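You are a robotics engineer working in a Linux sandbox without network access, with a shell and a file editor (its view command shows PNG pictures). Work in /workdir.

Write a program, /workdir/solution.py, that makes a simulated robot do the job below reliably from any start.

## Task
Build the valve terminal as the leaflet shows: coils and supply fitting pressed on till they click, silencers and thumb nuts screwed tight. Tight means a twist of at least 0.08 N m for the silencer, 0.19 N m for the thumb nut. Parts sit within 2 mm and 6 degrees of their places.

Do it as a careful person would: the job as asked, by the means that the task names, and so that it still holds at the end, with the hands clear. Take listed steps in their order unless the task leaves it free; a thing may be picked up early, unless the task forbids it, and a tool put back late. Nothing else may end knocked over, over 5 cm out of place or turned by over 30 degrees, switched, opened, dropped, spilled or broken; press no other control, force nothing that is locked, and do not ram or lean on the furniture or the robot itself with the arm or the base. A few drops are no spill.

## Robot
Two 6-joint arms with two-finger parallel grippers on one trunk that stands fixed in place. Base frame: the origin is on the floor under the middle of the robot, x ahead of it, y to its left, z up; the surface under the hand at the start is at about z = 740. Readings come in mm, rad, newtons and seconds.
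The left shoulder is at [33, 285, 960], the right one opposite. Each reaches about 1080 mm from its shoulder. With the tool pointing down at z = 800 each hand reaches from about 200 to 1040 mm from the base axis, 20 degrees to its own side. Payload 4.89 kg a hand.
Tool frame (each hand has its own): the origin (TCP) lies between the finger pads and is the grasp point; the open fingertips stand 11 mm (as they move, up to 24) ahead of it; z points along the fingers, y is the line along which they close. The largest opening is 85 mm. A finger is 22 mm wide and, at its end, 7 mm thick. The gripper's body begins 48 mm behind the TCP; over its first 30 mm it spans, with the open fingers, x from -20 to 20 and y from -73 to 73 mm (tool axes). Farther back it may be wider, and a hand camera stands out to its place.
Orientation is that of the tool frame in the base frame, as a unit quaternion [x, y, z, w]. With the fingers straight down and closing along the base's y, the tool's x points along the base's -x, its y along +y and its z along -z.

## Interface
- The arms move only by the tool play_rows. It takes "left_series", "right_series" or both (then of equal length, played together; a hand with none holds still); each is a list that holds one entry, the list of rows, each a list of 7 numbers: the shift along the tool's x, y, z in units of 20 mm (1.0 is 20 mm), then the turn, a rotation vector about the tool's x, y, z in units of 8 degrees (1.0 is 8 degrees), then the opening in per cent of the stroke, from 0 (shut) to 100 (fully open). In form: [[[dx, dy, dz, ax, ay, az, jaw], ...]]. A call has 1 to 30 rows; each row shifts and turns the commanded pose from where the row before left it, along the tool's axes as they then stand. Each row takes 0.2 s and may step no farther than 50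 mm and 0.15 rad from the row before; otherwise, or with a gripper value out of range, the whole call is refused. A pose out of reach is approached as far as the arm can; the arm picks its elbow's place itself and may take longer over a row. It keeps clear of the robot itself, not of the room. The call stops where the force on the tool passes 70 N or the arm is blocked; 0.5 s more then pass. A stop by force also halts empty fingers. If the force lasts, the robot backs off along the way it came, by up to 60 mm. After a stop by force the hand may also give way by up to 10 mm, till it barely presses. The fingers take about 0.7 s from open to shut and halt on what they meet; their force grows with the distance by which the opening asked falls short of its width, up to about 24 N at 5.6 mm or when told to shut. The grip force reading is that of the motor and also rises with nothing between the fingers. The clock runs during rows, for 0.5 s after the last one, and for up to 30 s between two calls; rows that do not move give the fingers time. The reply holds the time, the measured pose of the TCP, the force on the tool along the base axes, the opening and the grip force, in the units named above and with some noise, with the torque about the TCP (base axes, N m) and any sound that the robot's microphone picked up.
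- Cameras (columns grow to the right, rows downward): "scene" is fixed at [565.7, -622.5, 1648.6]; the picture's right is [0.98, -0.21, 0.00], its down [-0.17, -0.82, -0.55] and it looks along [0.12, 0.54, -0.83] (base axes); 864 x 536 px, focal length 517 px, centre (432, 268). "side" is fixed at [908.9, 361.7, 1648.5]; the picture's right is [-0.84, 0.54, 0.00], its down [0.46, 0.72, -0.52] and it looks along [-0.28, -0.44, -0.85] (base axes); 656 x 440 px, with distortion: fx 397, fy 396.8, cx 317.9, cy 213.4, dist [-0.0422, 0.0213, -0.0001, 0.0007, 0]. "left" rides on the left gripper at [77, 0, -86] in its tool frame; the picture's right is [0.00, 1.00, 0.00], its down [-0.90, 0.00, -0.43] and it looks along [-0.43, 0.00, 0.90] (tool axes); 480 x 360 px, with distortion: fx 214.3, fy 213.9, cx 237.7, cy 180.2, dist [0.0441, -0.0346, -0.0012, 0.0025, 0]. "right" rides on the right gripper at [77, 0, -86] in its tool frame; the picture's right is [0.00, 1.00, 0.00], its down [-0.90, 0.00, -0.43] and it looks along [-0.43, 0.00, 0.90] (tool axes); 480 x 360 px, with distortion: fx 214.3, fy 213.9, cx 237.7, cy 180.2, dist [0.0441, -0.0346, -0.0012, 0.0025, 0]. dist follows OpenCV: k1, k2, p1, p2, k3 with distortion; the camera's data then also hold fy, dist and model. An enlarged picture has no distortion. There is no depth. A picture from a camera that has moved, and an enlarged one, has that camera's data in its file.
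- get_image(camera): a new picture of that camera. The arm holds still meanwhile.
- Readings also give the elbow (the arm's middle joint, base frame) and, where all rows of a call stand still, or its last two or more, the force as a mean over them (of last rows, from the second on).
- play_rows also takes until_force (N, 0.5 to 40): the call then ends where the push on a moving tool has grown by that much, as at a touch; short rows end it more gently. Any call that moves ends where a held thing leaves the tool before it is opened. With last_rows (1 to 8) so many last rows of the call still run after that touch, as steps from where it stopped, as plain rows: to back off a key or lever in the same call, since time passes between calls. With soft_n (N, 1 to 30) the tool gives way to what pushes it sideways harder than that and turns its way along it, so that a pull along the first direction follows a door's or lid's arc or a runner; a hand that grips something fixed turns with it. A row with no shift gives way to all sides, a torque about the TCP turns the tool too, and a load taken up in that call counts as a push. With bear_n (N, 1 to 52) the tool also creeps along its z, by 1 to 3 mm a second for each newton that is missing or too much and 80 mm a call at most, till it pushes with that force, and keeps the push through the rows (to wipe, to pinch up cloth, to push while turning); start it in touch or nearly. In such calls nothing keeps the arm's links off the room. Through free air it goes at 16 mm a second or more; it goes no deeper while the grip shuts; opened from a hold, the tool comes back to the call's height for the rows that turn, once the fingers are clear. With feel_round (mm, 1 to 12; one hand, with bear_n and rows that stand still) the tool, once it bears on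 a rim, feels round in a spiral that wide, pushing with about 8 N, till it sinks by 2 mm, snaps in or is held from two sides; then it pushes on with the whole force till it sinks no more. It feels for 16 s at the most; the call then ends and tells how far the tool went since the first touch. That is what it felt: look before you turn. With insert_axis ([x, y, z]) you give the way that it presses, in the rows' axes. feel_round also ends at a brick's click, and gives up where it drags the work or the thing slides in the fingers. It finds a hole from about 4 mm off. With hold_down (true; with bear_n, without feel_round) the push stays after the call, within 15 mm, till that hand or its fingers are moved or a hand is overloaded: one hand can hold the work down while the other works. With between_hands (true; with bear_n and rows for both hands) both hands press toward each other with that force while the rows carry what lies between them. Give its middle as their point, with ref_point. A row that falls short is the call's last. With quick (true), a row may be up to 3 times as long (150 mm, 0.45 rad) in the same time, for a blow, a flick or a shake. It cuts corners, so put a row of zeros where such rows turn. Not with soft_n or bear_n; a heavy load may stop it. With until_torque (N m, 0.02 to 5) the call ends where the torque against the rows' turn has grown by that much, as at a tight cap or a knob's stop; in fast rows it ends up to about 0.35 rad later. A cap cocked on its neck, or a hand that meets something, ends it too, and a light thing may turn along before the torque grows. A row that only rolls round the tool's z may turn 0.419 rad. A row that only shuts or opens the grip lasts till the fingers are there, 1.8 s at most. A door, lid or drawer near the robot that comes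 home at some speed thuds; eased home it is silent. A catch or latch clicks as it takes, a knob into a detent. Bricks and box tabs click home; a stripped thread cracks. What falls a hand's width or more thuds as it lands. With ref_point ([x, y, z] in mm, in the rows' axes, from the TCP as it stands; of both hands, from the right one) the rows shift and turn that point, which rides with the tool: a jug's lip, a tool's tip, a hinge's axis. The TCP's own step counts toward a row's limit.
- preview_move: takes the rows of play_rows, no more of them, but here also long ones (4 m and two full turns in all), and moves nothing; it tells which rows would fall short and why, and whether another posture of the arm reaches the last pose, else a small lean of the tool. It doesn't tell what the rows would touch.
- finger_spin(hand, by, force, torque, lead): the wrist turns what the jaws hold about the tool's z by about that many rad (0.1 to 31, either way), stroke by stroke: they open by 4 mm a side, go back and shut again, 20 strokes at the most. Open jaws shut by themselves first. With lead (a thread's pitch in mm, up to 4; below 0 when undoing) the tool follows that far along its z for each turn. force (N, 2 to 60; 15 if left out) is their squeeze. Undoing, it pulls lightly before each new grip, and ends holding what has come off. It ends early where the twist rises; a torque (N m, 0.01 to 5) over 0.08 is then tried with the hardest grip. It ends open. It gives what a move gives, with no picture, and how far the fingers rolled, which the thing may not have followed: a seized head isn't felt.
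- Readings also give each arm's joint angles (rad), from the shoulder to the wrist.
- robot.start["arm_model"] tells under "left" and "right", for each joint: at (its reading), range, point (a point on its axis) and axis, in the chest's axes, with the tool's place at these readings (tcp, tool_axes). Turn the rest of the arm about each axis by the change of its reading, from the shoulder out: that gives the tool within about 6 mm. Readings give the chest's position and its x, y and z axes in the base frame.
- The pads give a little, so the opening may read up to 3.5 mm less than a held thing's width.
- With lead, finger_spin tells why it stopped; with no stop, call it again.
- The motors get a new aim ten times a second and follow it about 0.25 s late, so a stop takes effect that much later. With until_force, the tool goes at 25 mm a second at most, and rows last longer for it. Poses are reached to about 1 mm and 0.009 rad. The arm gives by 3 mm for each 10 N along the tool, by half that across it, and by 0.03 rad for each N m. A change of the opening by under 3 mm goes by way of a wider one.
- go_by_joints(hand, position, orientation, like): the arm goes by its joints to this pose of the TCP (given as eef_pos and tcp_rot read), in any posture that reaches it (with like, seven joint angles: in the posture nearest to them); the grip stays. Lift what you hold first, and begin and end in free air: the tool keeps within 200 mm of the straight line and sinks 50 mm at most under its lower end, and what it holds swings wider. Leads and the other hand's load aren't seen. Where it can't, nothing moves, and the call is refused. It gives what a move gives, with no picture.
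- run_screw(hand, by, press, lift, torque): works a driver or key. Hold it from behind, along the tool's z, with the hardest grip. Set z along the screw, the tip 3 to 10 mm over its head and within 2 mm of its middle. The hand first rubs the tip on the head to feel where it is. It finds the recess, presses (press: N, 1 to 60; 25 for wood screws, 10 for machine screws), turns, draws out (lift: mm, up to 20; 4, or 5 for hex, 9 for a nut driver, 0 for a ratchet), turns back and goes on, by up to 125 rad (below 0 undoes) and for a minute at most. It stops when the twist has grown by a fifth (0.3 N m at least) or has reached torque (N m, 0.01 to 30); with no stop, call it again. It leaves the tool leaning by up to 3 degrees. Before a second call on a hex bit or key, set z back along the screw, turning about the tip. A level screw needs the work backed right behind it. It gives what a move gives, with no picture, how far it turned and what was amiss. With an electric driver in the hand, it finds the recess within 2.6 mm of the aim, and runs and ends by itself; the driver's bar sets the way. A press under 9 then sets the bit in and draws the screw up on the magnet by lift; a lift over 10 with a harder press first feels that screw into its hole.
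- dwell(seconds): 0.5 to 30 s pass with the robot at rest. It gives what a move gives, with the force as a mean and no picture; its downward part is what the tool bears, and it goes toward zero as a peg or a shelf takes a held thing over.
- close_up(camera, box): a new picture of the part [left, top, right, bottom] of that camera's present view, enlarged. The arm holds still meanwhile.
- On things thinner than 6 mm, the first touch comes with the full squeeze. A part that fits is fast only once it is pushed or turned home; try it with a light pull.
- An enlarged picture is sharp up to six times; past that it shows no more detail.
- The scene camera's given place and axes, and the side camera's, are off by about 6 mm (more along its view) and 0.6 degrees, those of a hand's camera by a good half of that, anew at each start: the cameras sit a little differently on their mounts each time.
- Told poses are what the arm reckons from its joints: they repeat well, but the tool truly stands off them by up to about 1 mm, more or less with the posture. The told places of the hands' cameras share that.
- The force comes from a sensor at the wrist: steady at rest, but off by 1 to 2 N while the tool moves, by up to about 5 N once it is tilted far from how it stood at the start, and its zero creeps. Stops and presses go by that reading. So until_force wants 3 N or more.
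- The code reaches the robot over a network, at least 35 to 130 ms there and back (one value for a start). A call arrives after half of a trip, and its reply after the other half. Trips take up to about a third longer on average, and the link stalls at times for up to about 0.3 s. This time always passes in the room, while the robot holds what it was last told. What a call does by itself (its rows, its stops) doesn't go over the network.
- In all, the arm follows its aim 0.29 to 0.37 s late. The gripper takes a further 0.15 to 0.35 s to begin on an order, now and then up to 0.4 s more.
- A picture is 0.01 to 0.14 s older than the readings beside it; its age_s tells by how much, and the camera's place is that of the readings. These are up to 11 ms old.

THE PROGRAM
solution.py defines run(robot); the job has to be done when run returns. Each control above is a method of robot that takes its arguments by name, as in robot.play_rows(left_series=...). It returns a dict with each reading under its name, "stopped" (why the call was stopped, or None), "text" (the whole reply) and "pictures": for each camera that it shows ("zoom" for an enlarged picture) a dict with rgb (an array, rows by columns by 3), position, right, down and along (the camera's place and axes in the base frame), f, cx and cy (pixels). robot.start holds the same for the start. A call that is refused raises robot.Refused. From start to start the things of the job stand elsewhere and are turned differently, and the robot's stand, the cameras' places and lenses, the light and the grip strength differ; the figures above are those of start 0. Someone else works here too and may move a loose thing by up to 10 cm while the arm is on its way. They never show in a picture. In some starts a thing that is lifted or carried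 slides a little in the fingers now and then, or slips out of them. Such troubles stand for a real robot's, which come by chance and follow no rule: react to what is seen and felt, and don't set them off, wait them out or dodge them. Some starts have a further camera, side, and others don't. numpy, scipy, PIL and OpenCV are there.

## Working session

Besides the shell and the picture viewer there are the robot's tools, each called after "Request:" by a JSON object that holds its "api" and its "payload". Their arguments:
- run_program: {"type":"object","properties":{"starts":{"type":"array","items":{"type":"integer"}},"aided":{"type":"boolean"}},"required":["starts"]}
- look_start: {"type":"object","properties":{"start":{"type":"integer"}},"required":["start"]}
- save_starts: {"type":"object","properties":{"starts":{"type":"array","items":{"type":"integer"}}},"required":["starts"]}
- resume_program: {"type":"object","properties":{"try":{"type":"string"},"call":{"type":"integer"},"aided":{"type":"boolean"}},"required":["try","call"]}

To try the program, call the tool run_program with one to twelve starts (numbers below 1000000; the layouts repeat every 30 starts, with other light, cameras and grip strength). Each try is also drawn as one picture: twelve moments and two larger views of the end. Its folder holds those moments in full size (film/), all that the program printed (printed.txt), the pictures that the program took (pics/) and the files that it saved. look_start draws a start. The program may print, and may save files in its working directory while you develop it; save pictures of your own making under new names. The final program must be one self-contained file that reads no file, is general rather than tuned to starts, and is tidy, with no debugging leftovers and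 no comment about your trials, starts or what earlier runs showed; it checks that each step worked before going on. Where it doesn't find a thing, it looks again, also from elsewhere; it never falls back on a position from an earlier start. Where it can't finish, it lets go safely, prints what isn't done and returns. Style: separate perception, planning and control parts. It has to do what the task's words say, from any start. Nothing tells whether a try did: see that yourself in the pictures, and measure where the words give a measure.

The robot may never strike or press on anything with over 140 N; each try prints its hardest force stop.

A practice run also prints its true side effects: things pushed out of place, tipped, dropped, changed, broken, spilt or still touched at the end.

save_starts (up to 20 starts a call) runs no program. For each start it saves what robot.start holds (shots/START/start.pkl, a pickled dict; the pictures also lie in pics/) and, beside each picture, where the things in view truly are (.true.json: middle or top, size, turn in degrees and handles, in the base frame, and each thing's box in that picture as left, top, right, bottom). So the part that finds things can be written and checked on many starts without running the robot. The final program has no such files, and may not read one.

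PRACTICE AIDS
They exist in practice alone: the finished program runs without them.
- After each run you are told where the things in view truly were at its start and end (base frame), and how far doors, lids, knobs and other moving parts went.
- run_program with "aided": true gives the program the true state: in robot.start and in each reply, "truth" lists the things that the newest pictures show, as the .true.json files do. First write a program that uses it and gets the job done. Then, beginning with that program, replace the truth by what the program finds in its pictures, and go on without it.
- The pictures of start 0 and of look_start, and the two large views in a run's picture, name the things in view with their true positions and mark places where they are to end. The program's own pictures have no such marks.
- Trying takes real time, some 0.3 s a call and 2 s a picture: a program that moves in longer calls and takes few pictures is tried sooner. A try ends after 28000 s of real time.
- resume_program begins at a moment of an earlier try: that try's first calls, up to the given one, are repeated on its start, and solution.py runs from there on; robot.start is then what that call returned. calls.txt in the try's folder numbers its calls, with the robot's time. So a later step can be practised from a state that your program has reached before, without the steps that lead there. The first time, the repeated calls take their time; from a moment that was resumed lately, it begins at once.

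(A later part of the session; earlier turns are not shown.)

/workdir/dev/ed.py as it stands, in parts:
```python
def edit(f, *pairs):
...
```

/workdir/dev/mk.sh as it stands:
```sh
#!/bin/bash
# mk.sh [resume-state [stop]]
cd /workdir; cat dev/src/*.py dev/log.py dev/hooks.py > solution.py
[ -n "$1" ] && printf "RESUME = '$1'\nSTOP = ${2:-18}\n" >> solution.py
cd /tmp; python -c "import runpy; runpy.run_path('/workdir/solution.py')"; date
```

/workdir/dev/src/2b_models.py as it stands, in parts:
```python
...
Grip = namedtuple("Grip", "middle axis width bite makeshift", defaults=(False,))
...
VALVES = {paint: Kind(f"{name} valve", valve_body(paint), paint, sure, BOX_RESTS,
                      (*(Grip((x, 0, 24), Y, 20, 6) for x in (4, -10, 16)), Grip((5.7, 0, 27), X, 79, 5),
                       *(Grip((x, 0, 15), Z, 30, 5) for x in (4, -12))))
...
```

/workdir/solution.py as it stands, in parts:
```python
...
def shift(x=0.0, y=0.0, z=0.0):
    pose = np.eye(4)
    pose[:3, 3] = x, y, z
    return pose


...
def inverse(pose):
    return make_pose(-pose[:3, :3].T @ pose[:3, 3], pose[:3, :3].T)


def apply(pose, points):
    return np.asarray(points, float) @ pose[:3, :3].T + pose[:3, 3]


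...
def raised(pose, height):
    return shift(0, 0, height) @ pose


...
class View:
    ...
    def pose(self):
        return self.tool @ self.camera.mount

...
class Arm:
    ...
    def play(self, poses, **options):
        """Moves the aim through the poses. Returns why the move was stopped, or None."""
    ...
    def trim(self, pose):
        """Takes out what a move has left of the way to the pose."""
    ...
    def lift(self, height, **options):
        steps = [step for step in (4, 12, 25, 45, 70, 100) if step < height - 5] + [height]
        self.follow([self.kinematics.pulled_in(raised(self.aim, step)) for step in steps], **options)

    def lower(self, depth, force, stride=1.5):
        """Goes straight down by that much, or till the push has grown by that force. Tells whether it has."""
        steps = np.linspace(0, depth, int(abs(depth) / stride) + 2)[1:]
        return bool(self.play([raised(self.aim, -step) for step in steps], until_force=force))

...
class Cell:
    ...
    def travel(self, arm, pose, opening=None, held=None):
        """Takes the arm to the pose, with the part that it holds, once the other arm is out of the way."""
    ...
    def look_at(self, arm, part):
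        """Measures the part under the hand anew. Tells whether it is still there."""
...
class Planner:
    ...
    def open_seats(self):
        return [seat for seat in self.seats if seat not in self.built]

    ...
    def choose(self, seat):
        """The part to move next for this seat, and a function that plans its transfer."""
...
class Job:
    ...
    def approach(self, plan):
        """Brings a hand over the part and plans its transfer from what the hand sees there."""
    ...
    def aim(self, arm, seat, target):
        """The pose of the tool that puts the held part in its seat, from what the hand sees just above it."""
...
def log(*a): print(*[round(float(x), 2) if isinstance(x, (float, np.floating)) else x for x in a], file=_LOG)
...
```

```bash
cd /workdir; grep -E -v '^   #[0-9]+ [0-9]+s [lr] [0-9]+ ' runs/044_start237/log.txt | awk '/built 6 /,/built 9 /' | cut -c1-170 | head -120
```

```text
== call 206 built 6 sim 605s real 807s cpu 102s
!! Trouble: no hand can get at the seal plate
== call 207 built 6 sim 616s real 824s cpu 110s
review d33 [677. 147.] 2 1s seal plate[677. 147. 742.]t0s0.90
look d34 seal plate[678. 147. 742.]t0s0.88 moved [ 0.2 -0.2 -0.2  0.1  0.   0.1] True
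pick seal plate left final w 58 72.0 lean 0 cost 7 
hold d35 [-0.1 -0.1  0.1 -0.1  0.2  0.1] True 0.74
base d36 [-0.1  0.1 -0.2 -0.   0.   0. ] 0.87
in seal plate True [ 0.5 -0.1  1. ] calls 5
base d37 [-0.1  0.9 -0.5 -0.1  0.   0. ] 0.85
confirm d38 seal plate [ 0.1 -0.3  0.   0.  -0.  -0.1] 0.93
== call 231 built 7 sim 656s real 873s cpu 117s
look d39 coil[908.  12. 754.]t0s0.89 moved [-0.   0.6  0.1 -0.  -0.   1.7] True
pick coil left relay to [ 654. -146.  740.] tilt 0 w 20 34.0 lean 10 cost 10 
!! Trouble: the fingers missed the coil
review d40 [906.  18.] 2 1s coil[932. -59. 754.]t0s0.88
== call 243 built 7 sim 687s real 909s cpu 126s
look d41 blue valve[823. 242. 759.]t1s0.87 moved [-0.3  0.  -1.7 -0.7  1.3 -0.5] True
pick blue valve left final w 20 34.0 lean 1 cost 2 
hold d42 [ 0.3  0.  -0.1 -0.1  0.5 -0.1] True 0.89
base d43 [ 0.8  0.1 -0.1  0.1  0.   0.3] 0.82
in blue valve True [ 0.2 -0.2 -0.6] calls 2
base d44 [ 0.6  0.3 -0.1  0.   0.   0.2] 0.82
confirm d45 blue valve [-0.3 -0.3  0.   0.   0.   0. ] 0.86
== call 260 built 8 sim 724s real 939s cpu 128s
look d46 red valve[987.  65. 760.]t1s0.70 moved [ 0.3 -0.   0.5  0.   0.1  0.2] True
pick red valve left final w 79 85.0 lean 21 cost 38 
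!! Trouble: the left hand didn't get to its place (stopped in row 4 (left hand): the held thing left the tool)
review d47 [987.  66.] 2 2s
stray red valve[951.  67. 749.]t90s0.60 39s
== call 274 built 8 sim 751s real 1025s cpu 170s
look d48 red valve[951.  67. 749.]t89s0.72 moved [ 0.1 -0.3 -0.3 -0.6  0.9 -0.2] True
pick red valve left relay to [951. 124. 750.] tilt 90 w 79 85.0 lean 10 cost 21 
!! Trouble: the fingers met something beside the red valve
review d49 [949.  79.] 2 1s
== call 285 built 8 sim 801s real 1068s cpu 175s
look d50 red valve[951.  67. 749.]t89s0.73 moved [ 0.  -0.1 -0.   0.  -0.  -0.1] True
pick red valve left relay to [951. 124. 750.] tilt 90 w 79 85.0 lean 10 cost 33 
hold d51 [-0.7  0.2 -0.1 -0.  -0.3 -0.2] True 0.71
== call 299 built 8 sim 831s real 1098s cpu 179s
look d52 red valve[924. 121. 749.]t89s0.72 moved [-0.5  0.4 -0.4  0.2  0.8 -0.2] True
pick red valve left relay to [951. 124. 750.] tilt 90 w 79 85.0 lean 10 cost 16 
hold d53 [-0.8  0.3 -0.1 -0.2 -0.7 -0.5] True 0.72
== call 314 built 8 sim 861s real 1128s cpu 183s
look d54 red valve[925. 121. 749.]t90s0.78 moved [-0.3  0.  -0.1  0.1  0.5 -0.2] True
look d55 red valve[925. 122. 749.]t89s0.74 moved [-0.4  0.3 -0.5 -0.1  0.3 -0.1] True
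pick red valve left relay to [939. 196. 750.] tilt 90 w 79 85.0 lean 0 cost 17 
hold d56 [-0.5 -0.1 -0.1 -0.2 -0.2  0.1] True 0.72
== call 330 built 8 sim 896s real 1169s cpu 191s
look d57 red valve[914. 193. 749.]t90s0.80 moved [ 0.   0.2 -0.1  0.1  0.5 -0.3] True
pick red valve left relay to [850. 217. 740.] tilt 0 w 79 85.0 lean 30 cost 24 
!! Trouble: the fingers met something beside the red valve
review d58 [912. 205.] 2 1s
== call 340 built 8 sim 918s real 1189s cpu 194s
look d59 red valve[914. 192. 749.]t90s0.82 moved [ 0.2 -0.2  0.1 -0.  -0.1  0.2] True
pick red valve left relay to [898. 181. 740.] tilt 0 w 79 85.0 lean 40 cost 28 
!! Trouble: the left hand didn't get to its place (stopped in row 4 (left hand): the held thing left the tool)
review d60 [914. 192.] 2 2s
stray red valve[917. 189. 747.]t97s0.65 16s
== call 352 built 8 sim 947s real 1237s cpu 215s
look d61 red valve[917. 190. 747.]t97s0.71 moved [ 0.5  0.6 -0.  -0.   0.  -0.2] True
pick red valve left relay to [922. 232. 750.] tilt 90 w 30 44.0 lean 7 cost 20 
hold d62 [ 0.5 -0.5  0.1  1.   1.7 -0.2] True 0.69
== call 366 built 8 sim 1002s real 1287s cpu 225s
look d63 red valve[902. 216. 749.]t90s0.79 moved [ 0.7 -0.5  0.   0.6  0.3  0.1] True
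pick red valve left relay to [888. 197. 740.] tilt 0 w 79 85.0 lean 30 cost 24 
!! Trouble: the fingers met something beside the red valve
review d64 [894. 226.] 2 1s
== call 376 built 8 sim 1026s real 1311s cpu 228s
look d65 red valve[901. 215. 750.]t90s0.85 moved [-0.3 -0.5  0.6 -0.1 -0.1 -0. ] True
pick red valve left relay to [886. 205. 740.] tilt 0 w 79 85.0 lean 40 cost 28 
hold d66 [-0.1 -0.1  0.   0.  -0.  -1.1] True 0.5
== call 390 built 8 sim 1063s real 1347s cpu 232s
look d67 red valve[902. 204. 759.]t0s0.84 moved [ 0.2 -0.5 -2.6  0.1  0.2 -0.4] True
pick red valve left final w 20 34.0 lean 0 cost 4 
hold d68 [-0.3  0.1 -0.1 -0.1 -0.  -0. ] True 0.9
base d69 [ 0.5  0.2 -0.1  0.  -0.   0.1] 0.81
in red valve True [-0.3 -0.3 -0.5] calls 3
base d70 [ 0.4  0.1 -0.3 -0.  -0.   0.1] 0.81
confirm d71 red valve [-0.6  0.3 -0.   0.   0.  -0.1] 0.87
== call 408 built 9 sim 1094s real 1380s cpu 235s
```

```bash
cd /workdir; grep -E -v '^   #[0-9]+ [0-9]+s [lr] [0-9]+ ' runs/044_start1028/log.txt | awk '/built 7 /,/built 8 /' | cut -c1-170 | head -70
```

```text
== call 218 built 7 sim 592s real 702s cpu 65s
look d36 blue valve[789. 425. 759.]t0s0.84 moved [-0.4  0.4 -1.2  0.3  0.6  0.1] True
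pick blue valve left final w 20 34.0 lean 0 cost 2 
!! Trouble: the left hand didn't get to its place (stopped in row 4 (left hand): the held thing left the tool)
review d37 [789. 425.] 2 8s
stray blue valve[766. 416. 748.]t94s0.71 13s
== call 231 built 7 sim 635s real 764s cpu 86s
look d38 blue valve[717. 307. 759.]t1s0.81 moved [-1.  -0.2 -1.2  1.   0.4  0.2] True
pick blue valve left final w 20 34.0 lean 1 cost 13 
!! Trouble: the left hand didn't get to its place (stopped in row 9 (left hand): the held thing left the tool)
review d39 [713. 287.] 2 6s
stray blue valve[724. 310. 748.]t92s0.59 40s
review d40 [724. 310.] 3 5s
stray blue valve[725. 309. 750.]t85s0.60 44s
== call 251 built 7 sim 734s real 964s cpu 183s
look d41 blue valve[766. 416. 748.]t90s0.58 moved [-0.4 -0.2 -1.4 -0.3  4.1  0.3] True
look d42 blue valve[766. 416. 749.]t90s0.78 moved [ 0.6  0.5  0.4  0.3 -0.2  0.4] True
pick blue valve left relay to [827. 293. 740.] tilt 0 w 79 85.0 lean 30 cost 42 
!! Trouble: the fingers met something beside the blue valve
review d43 [768. 406.] 2 1s
== call 263 built 7 sim 791s real 1013s cpu 192s
look d44 blue valve[766. 416. 749.]t90s0.78 moved [ 0.2 -0.1 -0.1  0.2  0.   0.1] True
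pick blue valve left relay to [827. 293. 740.] tilt 0 w 79 85.0 lean 30 cost 41 
!! Trouble: the left hand didn't get to its place (stopped in row 3 (left hand): the held thing left the tool)
review d45 [766. 416.] 2 9s
stray blue valve[781. 454. 745.]t106s0.59 39s
review d46 [781. 454.] 3 3s
stray blue valve[778. 454. 749.]t89s0.65 0s
== call 281 built 7 sim 863s real 1129s cpu 245s
look d47 blue valve[779. 453. 749.]t90s0.70 moved [ 1.1 -0.1  0.1  0.6 -0.8 -0.1] True
pick blue valve left relay to [796. 269. 740.] tilt 0 w 79 85.0 lean 30 cost 24 
!! Trouble: the fingers met something beside the blue valve
review d48 [773. 443.] 2 1s
== call 291 built 7 sim 890s real 1151s cpu 249s
look d49 blue valve[779. 454. 749.]t90s0.67 moved [ 0.2  0.2  0.4  0.1 -0.1 -0.4] True
pick blue valve left relay to [801. 429. 740.] tilt 0 w 79 85.0 lean 40 cost 28 
hold d50 [-0.6  0.3  0.   0.  -0.  -0.7] True 0.46
== call 305 built 7 sim 926s real 1188s cpu 254s
look d51 blue valve[786. 435. 759.]t0s0.79 moved [-1.1 -0.6 -2.4  0.3 -0.   0.2] True
pick blue valve left final w 20 34.0 lean 0 cost 13 
!! Trouble: the blue valve slipped out
!! Trouble: the left hand didn't get to its place (stopped in row 1 (left hand): the held thing left the tool)
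review d52 [786. 435.] 2 2s blue valve[777. 427. 760.]t0s0.68
== call 320 built 7 sim 960s real 1219s cpu 257s
look d53 blue valve[777. 427. 759.]t0s0.79 moved [-0.3  0.7 -1.1  0.7  0.3  0. ] True
pick blue valve left final w 20 34.0 lean 0 cost 12 
hold d54 [-0.7  0.1 -0.1 -0.4 -0.5 -0. ] True 0.85
base d55 [ 0.1  0.2 -0.2 -0.1  0.   0.1] 0.82
in blue valve True [ 0.2  0.  -0.4] calls 2
base d56 [ 0.2 -0.1 -0.1 -0.1  0.   0.3] 0.84
confirm d57 blue valve [-0.7  0.3  0.   0.  -0.  -0.4] 0.86
== call 337 built 8 sim 995s real 1253s cpu 259s
```

```bash
cd /workdir; grep -B6 "fingers met something" runs/044_start237/log.txt runs/044_start1028/log.txt -h | cut -c1-200; grep -c "fingers met something" runs/03[3-8]_*/log.txt | grep -v ":0"; cat dev/src/5_control.py
```

```text
look d48 red valve[951.  67. 749.]t89s0.72 moved [ 0.1 -0.3 -0.3 -0.6  0.9 -0.2] True
pick red valve left relay to [951. 124. 750.] tilt 90 w 79 85.0 lean 10 cost 21 
   #277 786s l 4  [948.4  78.9 807.6] F [-0.4  1.  -0.4] Tz -0.02 w 85.1 
   #278 788s l 7 {'until_force': 8} [948.8  77.6 783.7] F [-0.6  0.6  0.5] Tz 0.01 w 85.1 
   #279 790s l 2  [949.1  78.6 783.7] F [-0.4  1.   0.3] Tz -0.02 w 85.1 
   #280 792s l 11 {'until_force': 5} [949.4  78.7 768.3] F [-0.6  1.   0.2] Tz 0.0 w 85.1 stopped in row 10: FORCE
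!! Trouble: the fingers met something beside the red valve
--
   #331 900s l 8  [912.  205.1 814.9] F [ 0.1  1.  -0.1] Tz -0.1 w 85.1 
look d57 red valve[914. 193. 749.]t90s0.80 moved [ 0.   0.2 -0.1  0.1  0.5 -0.3] True
pick red valve left relay to [850. 217. 740.] tilt 0 w 79 85.0 lean 30 cost 24 
   #333 903s l 4  [911.8 205.1 809. ] F [-0.4  1.1  0.4] Tz -0.09 w 85.1 
   #334 905s l 8 {'until_force': 8} [911.9 205.2 785.2] F [-0.6  0.6  0.1] Tz -0.03 w 85.1 
   #335 908s l 11 {'until_force': 5} [911.8 205.2 763.9] F [-0.4  0.8  0.7] Tz -0.06 w 85.1 stopped in row 11: FORCE
!! Trouble: the fingers met something beside the red valve
--
   #367 1009s l 17  [892.7 226.  814.8] F [-0.7  0.7  1.2] Tz -0.06 w 85.1 
look d63 red valve[902. 216. 749.]t90s0.79 moved [ 0.7 -0.5  0.   0.6  0.3  0.1] True
pick red valve left relay to [888. 197. 740.] tilt 0 w 79 85.0 lean 30 cost 24 
   #369 1011s l 4  [893.5 225.2 808.7] F [-0.5  1.   1.3] Tz -0.06 w 85.1 
   #370 1013s l 7 {'until_force': 8} [894.  226.1 784.4] F [-0.9  1.   1.2] Tz -0.09 w 85.1 
   #371 1016s l 10 {'until_force': 5} [894.1 226.3 764.8] F [-0.9  1.   1.4] Tz -0.09 w 85.1 stopped in row 10: FORCE
!! Trouble: the fingers met something beside the red valve
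--
   #254 772s l 8  [767.4 406.  813.8] F [-1.1  0.7  0.3] Tz -0.03 w 85.2 
look d42 blue valve[766. 416. 749.]t90s0.78 moved [ 0.6  0.5  0.4  0.3 -0.2  0.4] True
pick blue valve left relay to [827. 293. 740.] tilt 0 w 79 85.0 lean 30 cost 42 
   #256 775s l 4  [767.4 405.4 808.1] F [-0.2  0.6  0.2] Tz 0.01 w 85.2 
   #257 777s l 7 {'until_force': 8} [768.3 406.2 784.3] F [-0.3  0.9  0.9] Tz 0.0 w 85.2 
   #258 780s l 11 {'until_force': 5} [768.5 406.4 767.3] F [-1.1  0.4  1. ] Tz -0.03 w 85.2 stopped in row 11: FORCE
!! Trouble: the fingers met something beside the blue valve
--
   #282 872s l 17  [772.2 442.6 815.2] F [-0.2  0.3  0.6] Tz 0.02 w 85.2 
look d47 blue valve[779. 453. 749.]t90s0.70 moved [ 1.1 -0.1  0.1  0.6 -0.8 -0.1] True
pick blue valve left relay to [796. 269. 740.] tilt 0 w 79 85.0 lean 30 cost 24 
   #284 874s l 4  [772.9 442.6 808.4] F [-0.3  1.1  0.5] Tz -0.04 w 85.2 
   #285 876s l 7 {'until_force': 8} [773.  442.9 784.9] F [-0.1  0.5  0.6] Tz 0.01 w 85.2 
   #286 879s l 11 {'until_force': 5} [773.  442.9 763.6] F [-0.4  0.7  1.2] Tz -0.02 w 85.2 stopped in row 11: FORCE
!! Trouble: the fingers met something beside the blue valve
runs/037_start223/log.txt:11
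# ======================================================================
# CONTROL
# ======================================================================

class Trouble(Exception):
    """A step didn't work as planned."""


class Lost(Exception):
    """The job can't be finished."""


class Arm:
    """One arm with its gripper and its camera."""

    def __init__(self, robot, hand):
        self.robot, self.hand, self.reply = robot, hand, robot.start
        self.kinematics, self.camera = Kinematics(robot.start, hand), Camera()
        self.lens = robot.start["pictures"][hand]
        self.aim, self.jaw, self.sounds = self.tool, FULL_OPENING, ""
        self.side = np.sign(self.kinematics.base[1])
        self.home = shift(450, 520 * self.side, 1050) @ pointing_down()

    @property
    def tool(self):
        axes = Rotation.from_quat(self.reply[f"{self.hand}_tcp_rot"]).as_matrix()
        return make_pose(self.reply[f"{self.hand}_eef_pos"], axes)

    @property
    def opening(self):
        return self.reply[f"{self.hand}_gripper_width"]

    @property
    def holding(self):
        return self.jaw == 0 and self.opening > 2.5

    @property
    def held_back(self):
        return "force" in (self.reply["stopped"] or "")

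    @property
    def clicked(self):
        return "snap" in self.sounds or "click" in self.sounds

    def note(self, reply):
        self.reply = reply
        self.sounds += "".join(line for line in reply["text"].splitlines() if line.startswith("heard"))

    def rows(self, poses):
        """The rows that take the aim through these poses."""
        rows, at = [], self.aim
        for pose in poses:
            step = step_between(at, pose)
            count = int(max(norm(step[:3]) / 48, norm(step[3:]) / 0.145)) + 1
            for _ in range(count):
                local = step.reshape(2, 3) @ at[:3, :3] / count
                rows.append([*(local[0] / 20).tolist(), *(np.degrees(local[1]) / 8).tolist(),
                             float(100 * self.jaw / FULL_OPENING)])
                at = moved(at, step / count)
        return rows

    def play(self, poses, **options):
        """Moves the aim through the poses. Returns why the move was stopped, or None."""
        rows = self.rows(poses)
        for first in range(0, len(rows), 30):
            self.note(self.robot.play_rows(**{f"{self.hand}_series": [rows[first:first + 30]]}, **options))
            if self.reply["stopped"]:
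                self.aim = self.tool
                return self.reply["stopped"]
        self.aim = poses[-1]
        return None

    def follow(self, poses, **options):
        """Moves through free air and comes to rest."""
        stopped = self.play([*poses, poses[-1]], **options)
        self.aim = self.tool
        if stopped or not is_near(self.tool, poses[-1], 8, 0.06):
            raise Trouble(f"the {self.hand} hand didn't get to its place ({stopped or 'it fell short'})")

    def go(self, pose, stride=40.0, **options):
        self.follow([self.kinematics.pulled_in(p) for p in self.kinematics.line(self.aim, pose, stride)], **options)

    def trim(self, pose):
        """Takes out what a move has left of the way to the pose."""
        for _ in range(3):
            error = step_between(self.tool, pose)
            if np.abs(error[:3]).max() < 0.6 and np.abs(error[3:]).max() < 0.006:
                break
            self.aim = self.tool
            self.play([pose, pose])
        self.aim = self.tool

    def lift(self, height, **options):
        steps = [step for step in (4, 12, 25, 45, 70, 100) if step < height - 5] + [height]
        self.follow([self.kinematics.pulled_in(raised(self.aim, step)) for step in steps], **options)

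    def lower(self, depth, force, stride=1.5):
        """Goes straight down by that much, or till the push has grown by that force. Tells whether it has."""
        steps = np.linspace(0, depth, int(abs(depth) / stride) + 2)[1:]
        return bool(self.play([raised(self.aim, -step) for step in steps], until_force=force))

    def twist(self, pivot, degrees, force):
        """Turns clockwise about the vertical through the pivot, as far as the wrist goes, while bearing down."""
        poses = (shift(*pivot) @ turn("z", -angle) @ shift(*-pivot) @ self.aim for angle in range(0, degrees, 8))
        self.play([self.aim, *itertools.takewhile(lambda pose: self.kinematics.spare(pose) > 0, poses)], bear_n=force)
        self.aim = self.tool

    def set_jaw(self, opening):
        self.jaw = float(np.clip(opening, 0, FULL_OPENING))
        self.play([self.aim])

    def spin(self, angle, torque, pitch):
        """Screws in what is between the fingers. Returns the twist that stopped it, or 0."""
        self.note(self.robot.finger_spin(hand=self.hand, by=angle, force=20, torque=torque, lead=pitch))
        self.aim, self.jaw = self.tool, self.opening
        reason = self.reply["stopped"] or ""
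        slipped = re.search(r"at about (\d+\.?\d*) N m", reason)
        return torque if "rose to the torque" in reason else float(slipped[1]) if slipped else 0.0

    def photograph(self, points, margin=0.0):
        """An enlarged picture of the points and so many mm around them."""
        local = apply(inverse(self.tool @ self.camera.mount), points)
        depth = np.maximum(local[:, 2:], 20)
        pixels = local[:, :2] / depth * self.lens["f"] + (self.lens["cx"], self.lens["cy"])
        size, border = np.array(self.lens["rgb"].shape[1::-1]), margin * self.lens["f"] / depth
        low, high = np.clip((pixels - border).min(0), 0, size), np.clip((pixels + border).max(0), 0, size)
        half = size * max(1 / 6, *((high - low) / size)) / 2
        middle = np.clip((low + high) / 2, half, size - half)
        corners = [int(round(value)) for value in (*(middle - half), *(middle + half))]
        picture = self.robot.close_up(camera=self.hand, box=corners)["pictures"]["zoom"]
        return View(picture, self.tool, self.opening, self.camera)
```

```bash
cd /workdir; sed -n 333,338p runs/044_start237/calls.txt | cut -c1-300; cat dev/log.py dev/hooks.py
```

```text
333 902.8 s play_rows
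334 905.2 s play_rows
335 908.2 s play_rows
336 910.8 s play_rows
337 913.4 s play_rows
338 913.5 s close_up

# ---- dev logging ----
import pickle, time as _time, traceback
np.set_printoptions(precision=2, suppress=True, linewidth=200)
_LOG = open('log.txt', 'w', buffering=1)
def log(*a): print(*[round(float(x), 2) if isinstance(x, (float, np.floating)) else x for x in a], file=_LOG)
def sb(a, b): return step_between(a, b) * [1, 1, 1, 57.3, 57.3, 57.3]
class Spy:
    def __init__(s, r): s.r, s.start, s.Refused, s.n, s.t0 = r, r.start, r.Refused, 0, _time.time()
    def __getattr__(s, name):
        def call(**k):
            try: rep = getattr(s.r, name)(**k)
            except Exception as e: log('REFUSED', name, e); raise
            s.n += 1; s.last = {**s.last, **rep}
            h = k.get('hand') or k.get('camera') or ('left' if 'left_series' in k else 'right')
            if name not in ('close_up', 'get_image'):
                opts = {a: b for a, b in k.items() if 'series' not in a and a != 'hand'}
                extra = [l for l in rep['text'].split('\n') if l.strip() and not l.startswith(('left_', 'right_', 'time', 'chest', 'left joints', 'right joints'))]
                extra = [l.replace('the force on the tool changed by as much as was asked', 'FORCE').replace("; the commanded pose now lies on the row's line, as far along as the tool got", '').replace(' (left hand)', '').replace(' (right hand)', '') for l in extra]
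                rows = k.get(h + '_series', [[]])[0]
                log(f"   #{s.n} {rep['time']:.0f}s {h[0]} {name if name != 'play_rows' else len(rows)}", opts or '', np.array(rep[h + '_eef_pos']), 'F', np.array(rep[h + '_wrist_force']), 'Tz', rep[h + '_torque'][2], 'w', rep[h + '_gripper_width'], ' / '.join(extra)[:260])
            return rep
        return call
_N = [0]
def snap(tag, v, things, others=()):
    im = cv2.resize(np.ascontiguousarray(v.rgb[:, :, ::-1]), None, fx=1.5, fy=1.5, interpolation=cv2.INTER_CUBIC)
    for body, pose in things:
        o = visible_outline(v, body, pose, [t for t in others if t.body is not body or not np.allclose(t.pose, pose, atol=5)])
        if len(o.points) > 2:
            m = match_edges(v, o, pose, .8); h = m.strength * ramp(np.abs(misfit(v, m, pose)) / (0.8 + 0.25 * m.scale), 2, 1)
            for q, k in zip((v.project(apply(pose, o.points)) + .5) * 1.5 - .5, h): cv2.circle(im, tuple(np.int32(q * 16)), 18, (255 * (1 - k), 255 * k, 255 * (1 - k)), -1, cv2.LINE_AA, 4)
    _N[0] += 1; cv2.imwrite(f'd{_N[0]:03d}_{tag}.jpg', im)

# ---- dev hooks ----
import builtins as _b, random
def print(*a, file=None):
    if file is None: _b.print('!!', *[str(x).replace('; the commanded pose is now the measured one', '') for x in a], file=_LOG)
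    else: _b.print(*a, file=file)
_last = {}
def _wrap(owner, name, after=None, before=None):
    real = owner[name] if isinstance(owner, dict) else getattr(owner, name)
    def f(*a, **k):
        c = before(*a, **k) if before else None
        r = real(*a, **k)
        if after: after(r, c, *a, **k)
        return r
    owner.__setitem__(name, f) if isinstance(owner, dict) else setattr(owner, name, f)
def _fit(r, c, body, pose, views, *a, **k): _last.update(fit=(body, pose, r, views))
_wrap(globals(), 'fit', _fit)
_wrap(globals(), 'verify', lambda r, c, kind, pose, *a: _last.update(refine=(pose, r)))
_wrap(Arm, 'photograph', lambda r, c, *a, **k: _last.update(view=r))
def _raw(v): return dict(rgb=v.rgb, f=v.f, centre=v.centre, tool=v.tool, opening=v.opening), (v.camera.mount, v.camera.tint, v.camera.level, v.camera.black)
def _state(job):
    W = job.world; built = {job.planner.seats.index(s): W.parts.index(p) for s, p in job.planner.built.items()} if job.planner else {}
    return dict(M=W.manifold, L=W.leaflet, order=_last['order'], parts=[(p.kind.name, p.pose, p.score, p.known, p.fast, p.seated) for p in W.parts], built=built,
                cams=[(a.camera.mount, a.camera.tint, a.camera.level, a.camera.black, a.jaw) for a in job.cell.arms], aims=[a.aim for a in job.cell.arms], truth=job.robot.last.get('truth'))
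def _keep(tag, v, body, pose, others=(), prior=None):
    snap(tag, v, [Placed(body, pose)], others)
    name = [k.name for k in _KINDS.values() if k.body is body]
    if name: pickle.dump((*_raw(v), name, pose, prior, _state(_last['job'])), open(f'd{_N[0]:03d}_{tag}.pkl', 'wb'))
_KINDS = {k.name: k for k in [SUPPLY_FITTING, SILENCERS, SEAL_PLATES, *VALVES.values(), COILS, CLAMP_BAR, THUMB_NUTS]}
def _s(p): return f'{p.kind.name}{p.middle.round()}t{tilt(p.pose):.0f}s{p.score:.2f}'
def _look(r, c, cell, arm, p): _keep('look', _last['view'], *p.placed, cell.world.things(p), c); log(f'look d{_N[0]}', _s(p), 'moved', sb(c, p.pose).round(1), r)
_wrap(Cell, 'look_at', _look, lambda cell, arm, p: p.pose)
def _hold(r, c, body, hold, v): _keep('hold', v, body, v.tool @ r[0], (), hold); log(f'hold d{_N[0]}', sb(hold, r[0]).round(1), r[1], fit(body, r[0], [v.from_the_hand()], (.01,) * 6, (.5,))[1])
_wrap(globals(), 'measure_hold', _hold)
def _loc(r, c, cell, arm, things, *a):
    b, p, res, vs = _last['fit']; _keep('base', vs[0], b, res[0], [o for o in cell.world.things() if not any(o.pose is t.pose for t in things)]); log(f'base d{_N[0]}', sb(p, res[0]).round(1), res[1])
_wrap(Cell, 'locate', _loc)
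_confirm = Job.confirm
def _conf(job, arm, seat):
    try: return _confirm(job, arm, seat)
    finally:
        p, r = _last['refine']; _keep('done', _last['view'], *r.placed, job.world.things(job.part), p); log(f'confirm d{_N[0]}', r.kind.name, sb(p, r.pose).round(1), r.score)
Job.confirm = _conf
_wrap(Job, 'approach', lambda t, c, job, plan: log('pick', job.part.kind.name, t.arm.hand, 'final' if t.final else f'relay to {t.target[:3, 3].round()} tilt {tilt(t.target):.0f}', 'w', t.grasp.width, t.grasp.opening, 'lean', round(180 - tilt(t.grasp.tool)), 'cost', round(t.cost), '' if t.grasp.exact else 'rough'))
_wrap(Job, 'feel_in', lambda r, c, job, arm, seat, tool, hops: log('in', seat.kind.name, r, sb(tool, arm.tool)[:3].round(1), 'calls', job.robot.n - c), lambda job, *a: job.robot.n)
def _rev(views, c, cell, point, *a):
    _N[0] += 1; pickle.dump(([_raw(v) for v in views], c[1], _state(_last['job'])), open(f'd{_N[0]:03d}_views.pkl', 'wb'))
    log(f'review d{_N[0]}', point[:2].round(), len(views), f'{_time.process_time() - c[2]:.0f}s', *[_s(p) if p.known else 'GONE ' + p.kind.name for p, (k, m) in zip(cell.world.parts, c[0]) if k != p.known or norm(m - p.middle) > 4])
_wrap(Cell, 'review', _rev, lambda cell, *a: ([(p.known, p.middle) for p in cell.world.parts], _state(_last['job']), _time.process_time()))
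_wrap(globals(), 'find_stray', lambda r, c, *a: log('stray', _s(r), f'{_time.process_time() - c:.0f}s'), lambda *a: _time.process_time())
def _fp(r, c, views, wanted, *a):
    if len(wanted) == 18: pickle.dump(([_raw(v) for v in views], _state(_last['job']), None), open('d000_views.pkl', 'wb'))
_wrap(globals(), 'find_parts', _fp)
_wrap(Cell, 'survey', lambda r, c, cell: log('survey', sum(p.known for p in cell.world.parts), *[_s(p) for p in cell.world.parts if not p.sure]))
_wrap(Cell, 'calibrate', lambda r, c, cell, arm: log('calibrated', arm.hand, r[:3, 3], sb(CAMERA_MOUNT, arm.camera.mount), _last['fit'][2][1]))
_wrap(Cell, 'read_leaflet', lambda r, c, cell: (log('order', r), _last.update(order=r)))
def _dump(job, *a):
    if not job.planner or not job.robot.n: return
    log(f'== call {job.robot.n} built {len(job.planner.built)} sim {job.robot.last["time"]:.0f}s real {_time.time() - job.robot.t0:.0f}s cpu {_time.process_time():.0f}s')
    pickle.dump(_state(job), open(f'state{job.robot.n}.pkl', 'wb'))
def _before(job, *a):
    _dump(job)
    if len(job.planner.built) >= STOP or _time.time() - job.robot.t0 > LIMIT: raise Lost('dev stop')
_wrap(Job, 'attempt', before=_before)
_wrap(Job, 'finish', before=_dump)
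_wrap(Job, '__init__', lambda r, c, job, robot: _last.update(job=job))
_run = run
RESUME, STOP, LIMIT = None, 99, 5000
def run(robot):
    try: _dev(robot)
    except Exception: log('CRASH', traceback.format_exc()); _b.print('CRASH')
def _dev(robot):
    robot = Spy(robot); robot.last = robot.start
    if not RESUME: return _run(robot)
    first = pickle.load(open(f"/workdir/shots/{int(RESUME.split('start')[1].split('/')[0]) % 30}/start.pkl", 'rb'))
    robot.start = {**first, **robot.start, 'pictures': first['pictures']}
    d = pickle.load(open('/workdir/runs/' + RESUME, 'rb')); _last['order'] = d['order']
    job = Job(robot); W = job.cell.world = World(d['M'], d['L']); steps = leaflet_steps(d['order']); job.planner = Planner(W, job.cell.arms, steps)
    W.parts = [Part(_KINDS[n], *r) for n, *r in d['parts']]; job.planner.built = {job.planner.seats[i]: W.parts[j] for i, j in d['built'].items()}
    for p in job.planner.built.values(): p.seated = True
    for a, c in zip(job.cell.arms, d['cams']): a.camera.mount, a.camera.tint, a.camera.level, a.camera.black, a.jaw = c if len(c) == 5 else (*c[:3], np.zeros(3), c[3])
    if 'experiment' in globals(): return experiment(job)
    try: job.fill_seats(steps[2][0])
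    except Lost as e: print('Giving up', e)
    job.finish()
```

```bash
cd /workdir; dev/mk.sh 044_start237/state330.pkl 9; cat >> solution.py <<'E'
def experiment(job):
    P=job.planner; seat=P.open_seats()[0]; part,plan=P.choose(seat); job.part=part
    arm,grasp,target,final,_=job.approach(plan)
    log('tool in valve', (inverse(grasp.pose)@grasp.tool).round(2))
    for dx,dz in ((0,0),(1,0),(-1,0),(2,0),(-2,0),(0,2),(0,4),(0,-2)):
        tool=grasp.pose@shift(dx,0,dz)@inverse(grasp.pose)@grasp.tool
        job.cell.travel(arm, raised(tool,25), 85); arm.trim(raised(tool,25))
        hit=arm.lower(arm.aim[2,3]-tool[2,3],4,2.5)
        log('EXP',dx,dz,hit,'above',arm.tool[2,3]-tool[2,3],'tcp in valve',apply(inverse(grasp.pose),arm.tool[:3,3]))
        if hit:
            arm.play([raised(arm.aim,-2)]*4)
            R=arm.tool[:3,:3]; log('EXP   F',np.array(arm.reply['left_wrist_force'])@grasp.pose[:3,:3],'T',np.array(arm.reply['left_torque'])@grasp.pose[:3,:3],arm.tool[2,3]-tool[2,3])
        arm.lift(40)
    job.cell.travel(arm, raised(grasp.tool,55), 85); job.cell.look_at(arm,part)
E
```

```text
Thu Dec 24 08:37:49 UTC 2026
```

Request:
{"api": "resume_program", "payload": {"try": "044_start237", "call": 330}}

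```text
start 237: the program ran to its end; ended at 983 s after 45 calls; force stops 0; side effects: none; picture: runs/046_start237/film.png
truly, at the start (base frame, mm): seal plate middle [751.0, 355.0, 742.0], turned -115.0 degrees; blue valve middle [939.0, 308.0, 760.0], turned -162.0 degrees; seal plate middle [693.0, 289.0, 753.0], turned -83.0 degrees; red valve middle [986.0, 65.0, 760.0], turned 168.0 degrees; seal plate middle [649.0, 241.0, 744.0], turned -102.0 degrees; gold valve middle [996.0, 369.0, 760.0], turned -3.0 degrees; seal plate middle [677.0, 147.0, 742.0], turned -108.0 degrees; blue valve middle [823.0, 241.0, 760.0], turned -37.0 degrees; clamp bar middle [714.0, -18.0, 750.0], turned -72.0 degrees; solenoid coil middle [739.0, -196.0, 754.0], turned -94.0 degrees; solenoid coil middle [824.0, -242.0, 754.0], turned -81.0 degrees; solenoid coil middle [779.0, -312.0, 754.0], turned 114.0 degrees; solenoid coil middle [908.0, 12.0, 754.0], turned -158.0 degrees; silencer middle [781.0, -382.0, 761.0], turned 89.0 degrees; thumb nut middle [720.0, -313.0, 747.0], turned -174.0 degrees; silencer middle [909.0, -121.0, 761.0], turned 11.0 degrees
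truly, at the end (base frame, mm): seal plate middle [822.0, 13.0, 766.0], turned -90.0 degrees; blue valve middle [939.0, 308.0, 760.0], turned -162.0 degrees; seal plate middle [822.0, 51.0, 766.0], turned -90.0 degrees; red valve middle [914.0, 192.0, 750.0], turned -28.0 degrees; seal plate middle [822.0, -24.0, 766.0], turned -90.0 degrees; gold valve middle [996.0, 369.0, 760.0], turned -3.0 degrees; seal plate middle [822.0, -62.0, 766.0], turned -90.0 degrees; blue valve middle [836.0, 52.0, 789.0], turned -90.0 degrees; clamp bar middle [714.0, -18.0, 750.0], turned -72.0 degrees; solenoid coil middle [739.0, -196.0, 754.0], turned -94.0 degrees; solenoid coil middle [824.0, -242.0, 754.0], turned -81.0 degrees; solenoid coil middle [779.0, -312.0, 754.0], turned 114.0 degrees; solenoid coil middle [932.0, -59.0, 754.0], turned -164.0 degrees; silencer middle [850.0, 132.0, 785.0], turned 77.0 degrees; thumb nut middle [720.0, -313.0, 747.0], turned -174.0 degrees; silencer middle [850.0, -142.0, 785.0], turned 29.0 degrees
```

```bash
cd /workdir; grep -v "^   #" runs/046_start237/log.txt | cut -c1-200
```

```text
look d1 red valve[914. 192. 749.]t90s0.80 moved [-0.   0.1 -0.2  0.1  0.5 -0.3] True
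pick red valve left relay to [850. 217. 740.] tilt 0 w 79 85.0 lean 30 cost 24 
tool in valve [[-0.   -1.    0.    5.7 ]
 [-0.51 -0.   -0.86 10.54]
 [ 0.86 -0.   -0.51 28.42]
 [ 0.    0.    0.    1.  ]]
EXP 0 0 True above 4.41 tcp in valve [ 5.49 14.95 28.62]
EXP   F [-0.59  3.59  1.18] T [ 0.06 -0.08  0.22] 4.21
EXP 1 0 True above 4.91 tcp in valve [ 6.16 15.45 27.99]
EXP   F [-0.51  3.49  1.13] T [ 0.08 -0.05  0.21] 4.81
EXP -1 0 True above 4.31 tcp in valve [ 4.16 14.85 28.13]
EXP   F [-0.44  3.19  0.86] T [ 0.07 -0.08  0.19] 4.11
EXP 2 0 True above 4.31 tcp in valve [ 7.19 14.85 27.96]
EXP   F [-0.93  3.49  0.8 ] T [ 0.04 -0.11  0.26] 4.11
EXP -2 0 True above 4.61 tcp in valve [ 3.44 15.15 27.51]
EXP   F [-0.85  3.49  1.33] T [ 0.12 -0.07  0.26] 4.51
EXP 0 2 False above -0.2 tcp in valve [ 5.65 10.34 30.24]
EXP 0 4 False above 0.59 tcp in valve [ 5.83 11.13 32.12]
EXP 0 -2 True above 4.82 tcp in valve [ 5.54 15.36 26.15]
EXP   F [-1.    3.49  1.08] T [ 0.09 -0.09  0.26] 4.72
look d2 red valve[915. 192. 749.]t90s0.81 moved [ 1.2 -0.5 -0.1  0.  -0.   0.8] True
```

```bash
cd /workdir/dev; cat > e.py <<'E'
from ed import edit
edit('2b_models.py',('Grip((5.7, 0, 27), X, 79, 5)','Grip((5.7, 0, 29.5), X, 79, 7.5)'))
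E
python e.py; awk 'length>120' src/*.py; ./mk.sh 044_start1028/state251.pkl 11
```

```text
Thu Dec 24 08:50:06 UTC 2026
```

Request:
{"api": "resume_program", "payload": {"try": "044_start1028", "call": 251}}

```text
start 1028: the program ran to its end; ended at 1323 s after 246 calls; force stops 0; side effects: wj valve on the floor; picture: runs/047_start1028/film.png
truly, at the start (base frame, mm): seal plate middle [607.0, 477.0, 742.0], turned -75.0 degrees; blue valve middle [718.0, 308.0, 760.0], turned 117.0 degrees; seal plate middle [601.0, 387.0, 742.0], turned -92.0 degrees; red valve middle [489.0, 513.0, 760.0], turned -41.0 degrees; seal plate middle [544.0, 350.0, 753.0], turned -93.0 degrees; gold valve middle [717.0, 445.0, 760.0], turned 19.0 degrees; seal plate middle [558.0, 231.0, 742.0], turned -121.0 degrees; blue valve middle [790.0, 424.0, 760.0], turned 17.0 degrees; clamp bar middle [562.0, 76.0, 751.0], turned -97.0 degrees; solenoid coil middle [801.0, 106.0, 754.0], turned 159.0 degrees; solenoid coil middle [769.0, 25.0, 754.0], turned -177.0 degrees; solenoid coil middle [778.0, -30.0, 754.0], turned 136.0 degrees; solenoid coil middle [596.0, -168.0, 754.0], turned 16.0 degrees; silencer middle [884.0, -132.0, 761.0], turned 146.0 degrees; thumb nut middle [471.0, -92.0, 747.0], turned 35.0 degrees; silencer middle [756.0, -101.0, 761.0], turned -9.0 degrees
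truly, at the end (base frame, mm): seal plate middle [672.0, 38.0, 766.0], turned -90.0 degrees; blue valve middle [725.0, 310.0, 750.0], turned -51.0 degrees; seal plate middle [672.0, 76.0, 766.0], turned -90.0 degrees; red valve middle [111.0, 681.0, 20.0], turned 52.0 degrees; seal plate middle [672.0, 114.0, 766.0], turned -90.0 degrees; gold valve middle [717.0, 445.0, 760.0], turned 19.0 degrees; seal plate middle [672.0, 152.0, 766.0], turned -90.0 degrees; blue valve middle [686.0, 152.0, 789.0], turned -90.0 degrees; clamp bar middle [562.0, 76.0, 751.0], turned -97.0 degrees; solenoid coil middle [801.0, 106.0, 754.0], turned 159.0 degrees; solenoid coil middle [769.0, 25.0, 754.0], turned -177.0 degrees; solenoid coil middle [778.0, -30.0, 754.0], turned 136.0 degrees; solenoid coil middle [596.0, -168.0, 754.0], turned 16.0 degrees; silencer middle [700.0, -42.0, 785.0], turned 116.0 degrees; thumb nut middle [471.0, -92.0, 747.0], turned 35.0 degrees; silencer middle [700.0, 232.0, 785.0], turned -22.0 degrees
```

```bash
cd /workdir; grep -v "^   #" runs/047_start1028/log.txt | cut -c1-200
```

```text
look d1 blue valve[766. 416. 748.]t90s0.58 moved [-0.1 -0.1 -1.4  0.   4.1  0.4] True
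look d2 blue valve[766. 416. 749.]t90s0.78 moved [ 0.3  0.2  0.5  0.  -0.2  0.2] True
pick blue valve left relay to [827. 293. 740.] tilt 0 w 79 85.0 lean 30 cost 69 
!! Trouble: the fingers met something beside the blue valve
review d3 [766. 404.] 2 1s
== call 12 built 7 sim 772s real 54s cpu 16s
look d4 blue valve[766. 416. 749.]t90s0.78 moved [-0.  -0.   0.   0.2  0.   0.2] True
pick blue valve left relay to [827. 293. 740.] tilt 0 w 79 84.0 lean 30 cost 69 
!! Trouble: the fingers met something beside the blue valve
review d5 [766. 404.] 2 1s
== call 22 built 7 sim 795s real 80s cpu 19s
look d6 blue valve[766. 416. 749.]t90s0.73 moved [ 0.2  0.3 -0.2 -0.1 -0.1 -0.4] True
pick blue valve left relay to [827. 293. 740.] tilt 0 w 79 85.0 lean 30 cost 81 
!! Trouble: the fingers met something beside the blue valve
review d7 [766. 405.] 2 1s
== call 33 built 7 sim 819s real 106s cpu 22s
look d8 blue valve[767. 416. 749.]t90s0.78 moved [ 0.4 -0.1  0.5 -0.1 -0.   0.1] True
pick blue valve left relay to [827. 293. 740.] tilt 0 w 79 85.0 lean 30 cost 66 
!! Trouble: the fingers met something beside the blue valve
review d9 [767. 406.] 2 1s
== call 46 built 7 sim 845s real 132s cpu 25s
look d10 blue valve[766. 416. 749.]t90s0.79 moved [-0.3  0.2 -0.2  0.1  0.  -0.2] True
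pick blue valve left relay to [668. 349. 740.] tilt 0 w 79 84.0 lean 30 cost 78 
hold d11 [-0.3  0.4 -0.   0.   0.  -1. ] True 0.45
== call 61 built 7 sim 878s real 174s cpu 28s
look d12 blue valve[665. 365. 759.]t0s0.86 moved [-2.   1.  -2.2  0.5 -0.3  0.6] True
pick blue valve left final w 20 34.0 lean 0 cost 2 
hold d13 [-0.9 -0.1 -0.1 -0.1 -0.9  0. ] True 0.87
base d14 [-0.1 -0.   0.1 -0.1  0.   0.1] 0.82
in blue valve True [ 0.4  0.2 -0.7] calls 3
base d15 [-0.3  0.2 -0.2 -0.1  0.   0.2] 0.84
confirm d16 blue valve [-0.6  0.1  0.   0.   0.  -0.3] 0.86
== call 81 built 8 sim 913s real 213s cpu 30s
look d17 red valve[488. 513. 760.]t0s0.77 moved [ 0.3 -0.4 -1.3 -1.4  0.1  0.3] True
pick red valve left final w 20 34.0 lean 0 cost 5 
!! Trouble: the red valve slipped out
!! Trouble: the left hand didn't get to its place (stopped in row 1 (left hand): the held thing left the tool)
review d18 [488. 513.] 2 1s red valve[491. 514. 759.]t0s0.76
== call 94 built 8 sim 941s real 240s cpu 32s
look d19 red valve[492. 514. 759.]t1s0.79 moved [ 1.   1.  -0.7  1.1 -0.6  0.1] True
pick red valve left final w 20 34.0 lean 1 cost 9 
!! Trouble: the left hand didn't get to its place (stopped in row 14 (left hand): the held thing left the tool)
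review d20 [630. 234.] 2 1s
stray red valve[686. 116. 789.]t0s0.03 1s
review d21 [630. 234.] 3 1s
stray red valve[686. 115. 789.]t0s0.04 1s
review d22 [693. 275.] 2 1s
review d23 [543. 275.] 2 0s
review d24 [692.  95.] 2 1s
review d25 [542.  95.] 2 1s
review d26 [843. 275.] 2 0s
review d27 [693. 455.] 2 1s
review d28 [543. 455.] 2 0s
review d29 [842.  95.] 2 1s
review d30 [843. 455.] 2 0s
review d31 [692. -85.] 2 1s
review d32 [542. -85.] 2 1s
review d33 [842. -85.] 2 0s
review d34 [ 692. -265.] 2 0s
review d35 [ 542. -265.] 2 0s
review d36 [ 842. -265.] 2 0s
stray red valve[682. 114. 789.]t0s0.09 1s
stray red valve[630. 233. 848.]t1s0.02 1s
stray red valve[681. 115. 789.]t0s0.05 1s
stray red valve[689. 116. 789.]t0s0.06 1s
stray red valve[630. 234. 848.]t1s0.00 1s
stray red valve[630. 234. 848.]t1s0.00 0s
stray red valve[630. 234. 848.]t1s0.00 0s
stray red valve[690. 113. 789.]t0s0.03 1s
stray red valve[630. 234. 848.]t1s0.00 0s
stray red valve[684. 100. 787.]t9s0.13 1s
stray red valve[630. 234. 848.]t1s0.00 1s
stray red valve[630. 234. 848.]t1s0.00 0s
stray red valve[630. 234. 848.]t1s0.00 0s
stray red valve[630. 234. 848.]t1s0.00 0s
stray red valve[630. 234. 848.]t1s0.00 0s
== call 173 built 8 sim 1128s real 401s cpu 53s
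review d37 [630. 234.] 2 1s
stray red valve[686. 116. 789.]t0s0.03 1s
review d38 [630. 234.] 3 1s
stray red valve[686. 115. 789.]t0s0.04 1s
review d39 [693. 275.] 2 1s
review d40 [543. 275.] 2 0s
review d41 [692.  95.] 2 1s
review d42 [542.  95.] 2 1s
review d43 [843. 275.] 2 0s
review d44 [693. 455.] 2 0s
review d45 [543. 455.] 2 0s
review d46 [842.  95.] 2 1s
review d47 [843. 455.] 2 0s
review d48 [692. -85.] 2 1s
review d49 [542. -85.] 2 1s
review d50 [842. -85.] 2 0s
review d51 [ 692. -265.] 2 0s
review d52 [ 542. -265.] 2 0s
review d53 [ 842. -265.] 2 0s
stray red valve[683. 113. 789.]t0s0.09 1s
stray red valve[630. 233. 848.]t1s0.02 1s
stray red valve[683. 115. 789.]t0s0.05 1s
stray red valve[689. 113. 789.]t0s0.05 1s
stray red valve[630. 234. 848.]t1s0.00 1s
stray red valve[630. 234. 848.]t1s0.00 0s
stray red valve[630. 234. 848.]t1s0.00 0s
stray red valve[690. 113. 789.]t0s0.02 1s
stray red valve[630. 234. 848.]t1s0.00 0s
stray red valve[684. 102. 787.]t13s0.14 1s
stray red valve[630. 234. 848.]t1s0.00 1s
stray red valve[630. 234. 848.]t1s0.00 0s
stray red valve[630. 234. 848.]t1s0.00 0s
stray red valve[630. 234. 848.]t1s0.00 0s
stray red valve[630. 234. 848.]t1s0.00 0s
!! Giving up a red valve is nowhere to be seen
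== call 245 built 8 sim 1310s real 569s cpu 72s
!! Not done: red valve, gold valve, blue valve, coil, coil, coil, coil, clamp bar, thumb nut, thumb nut.
```

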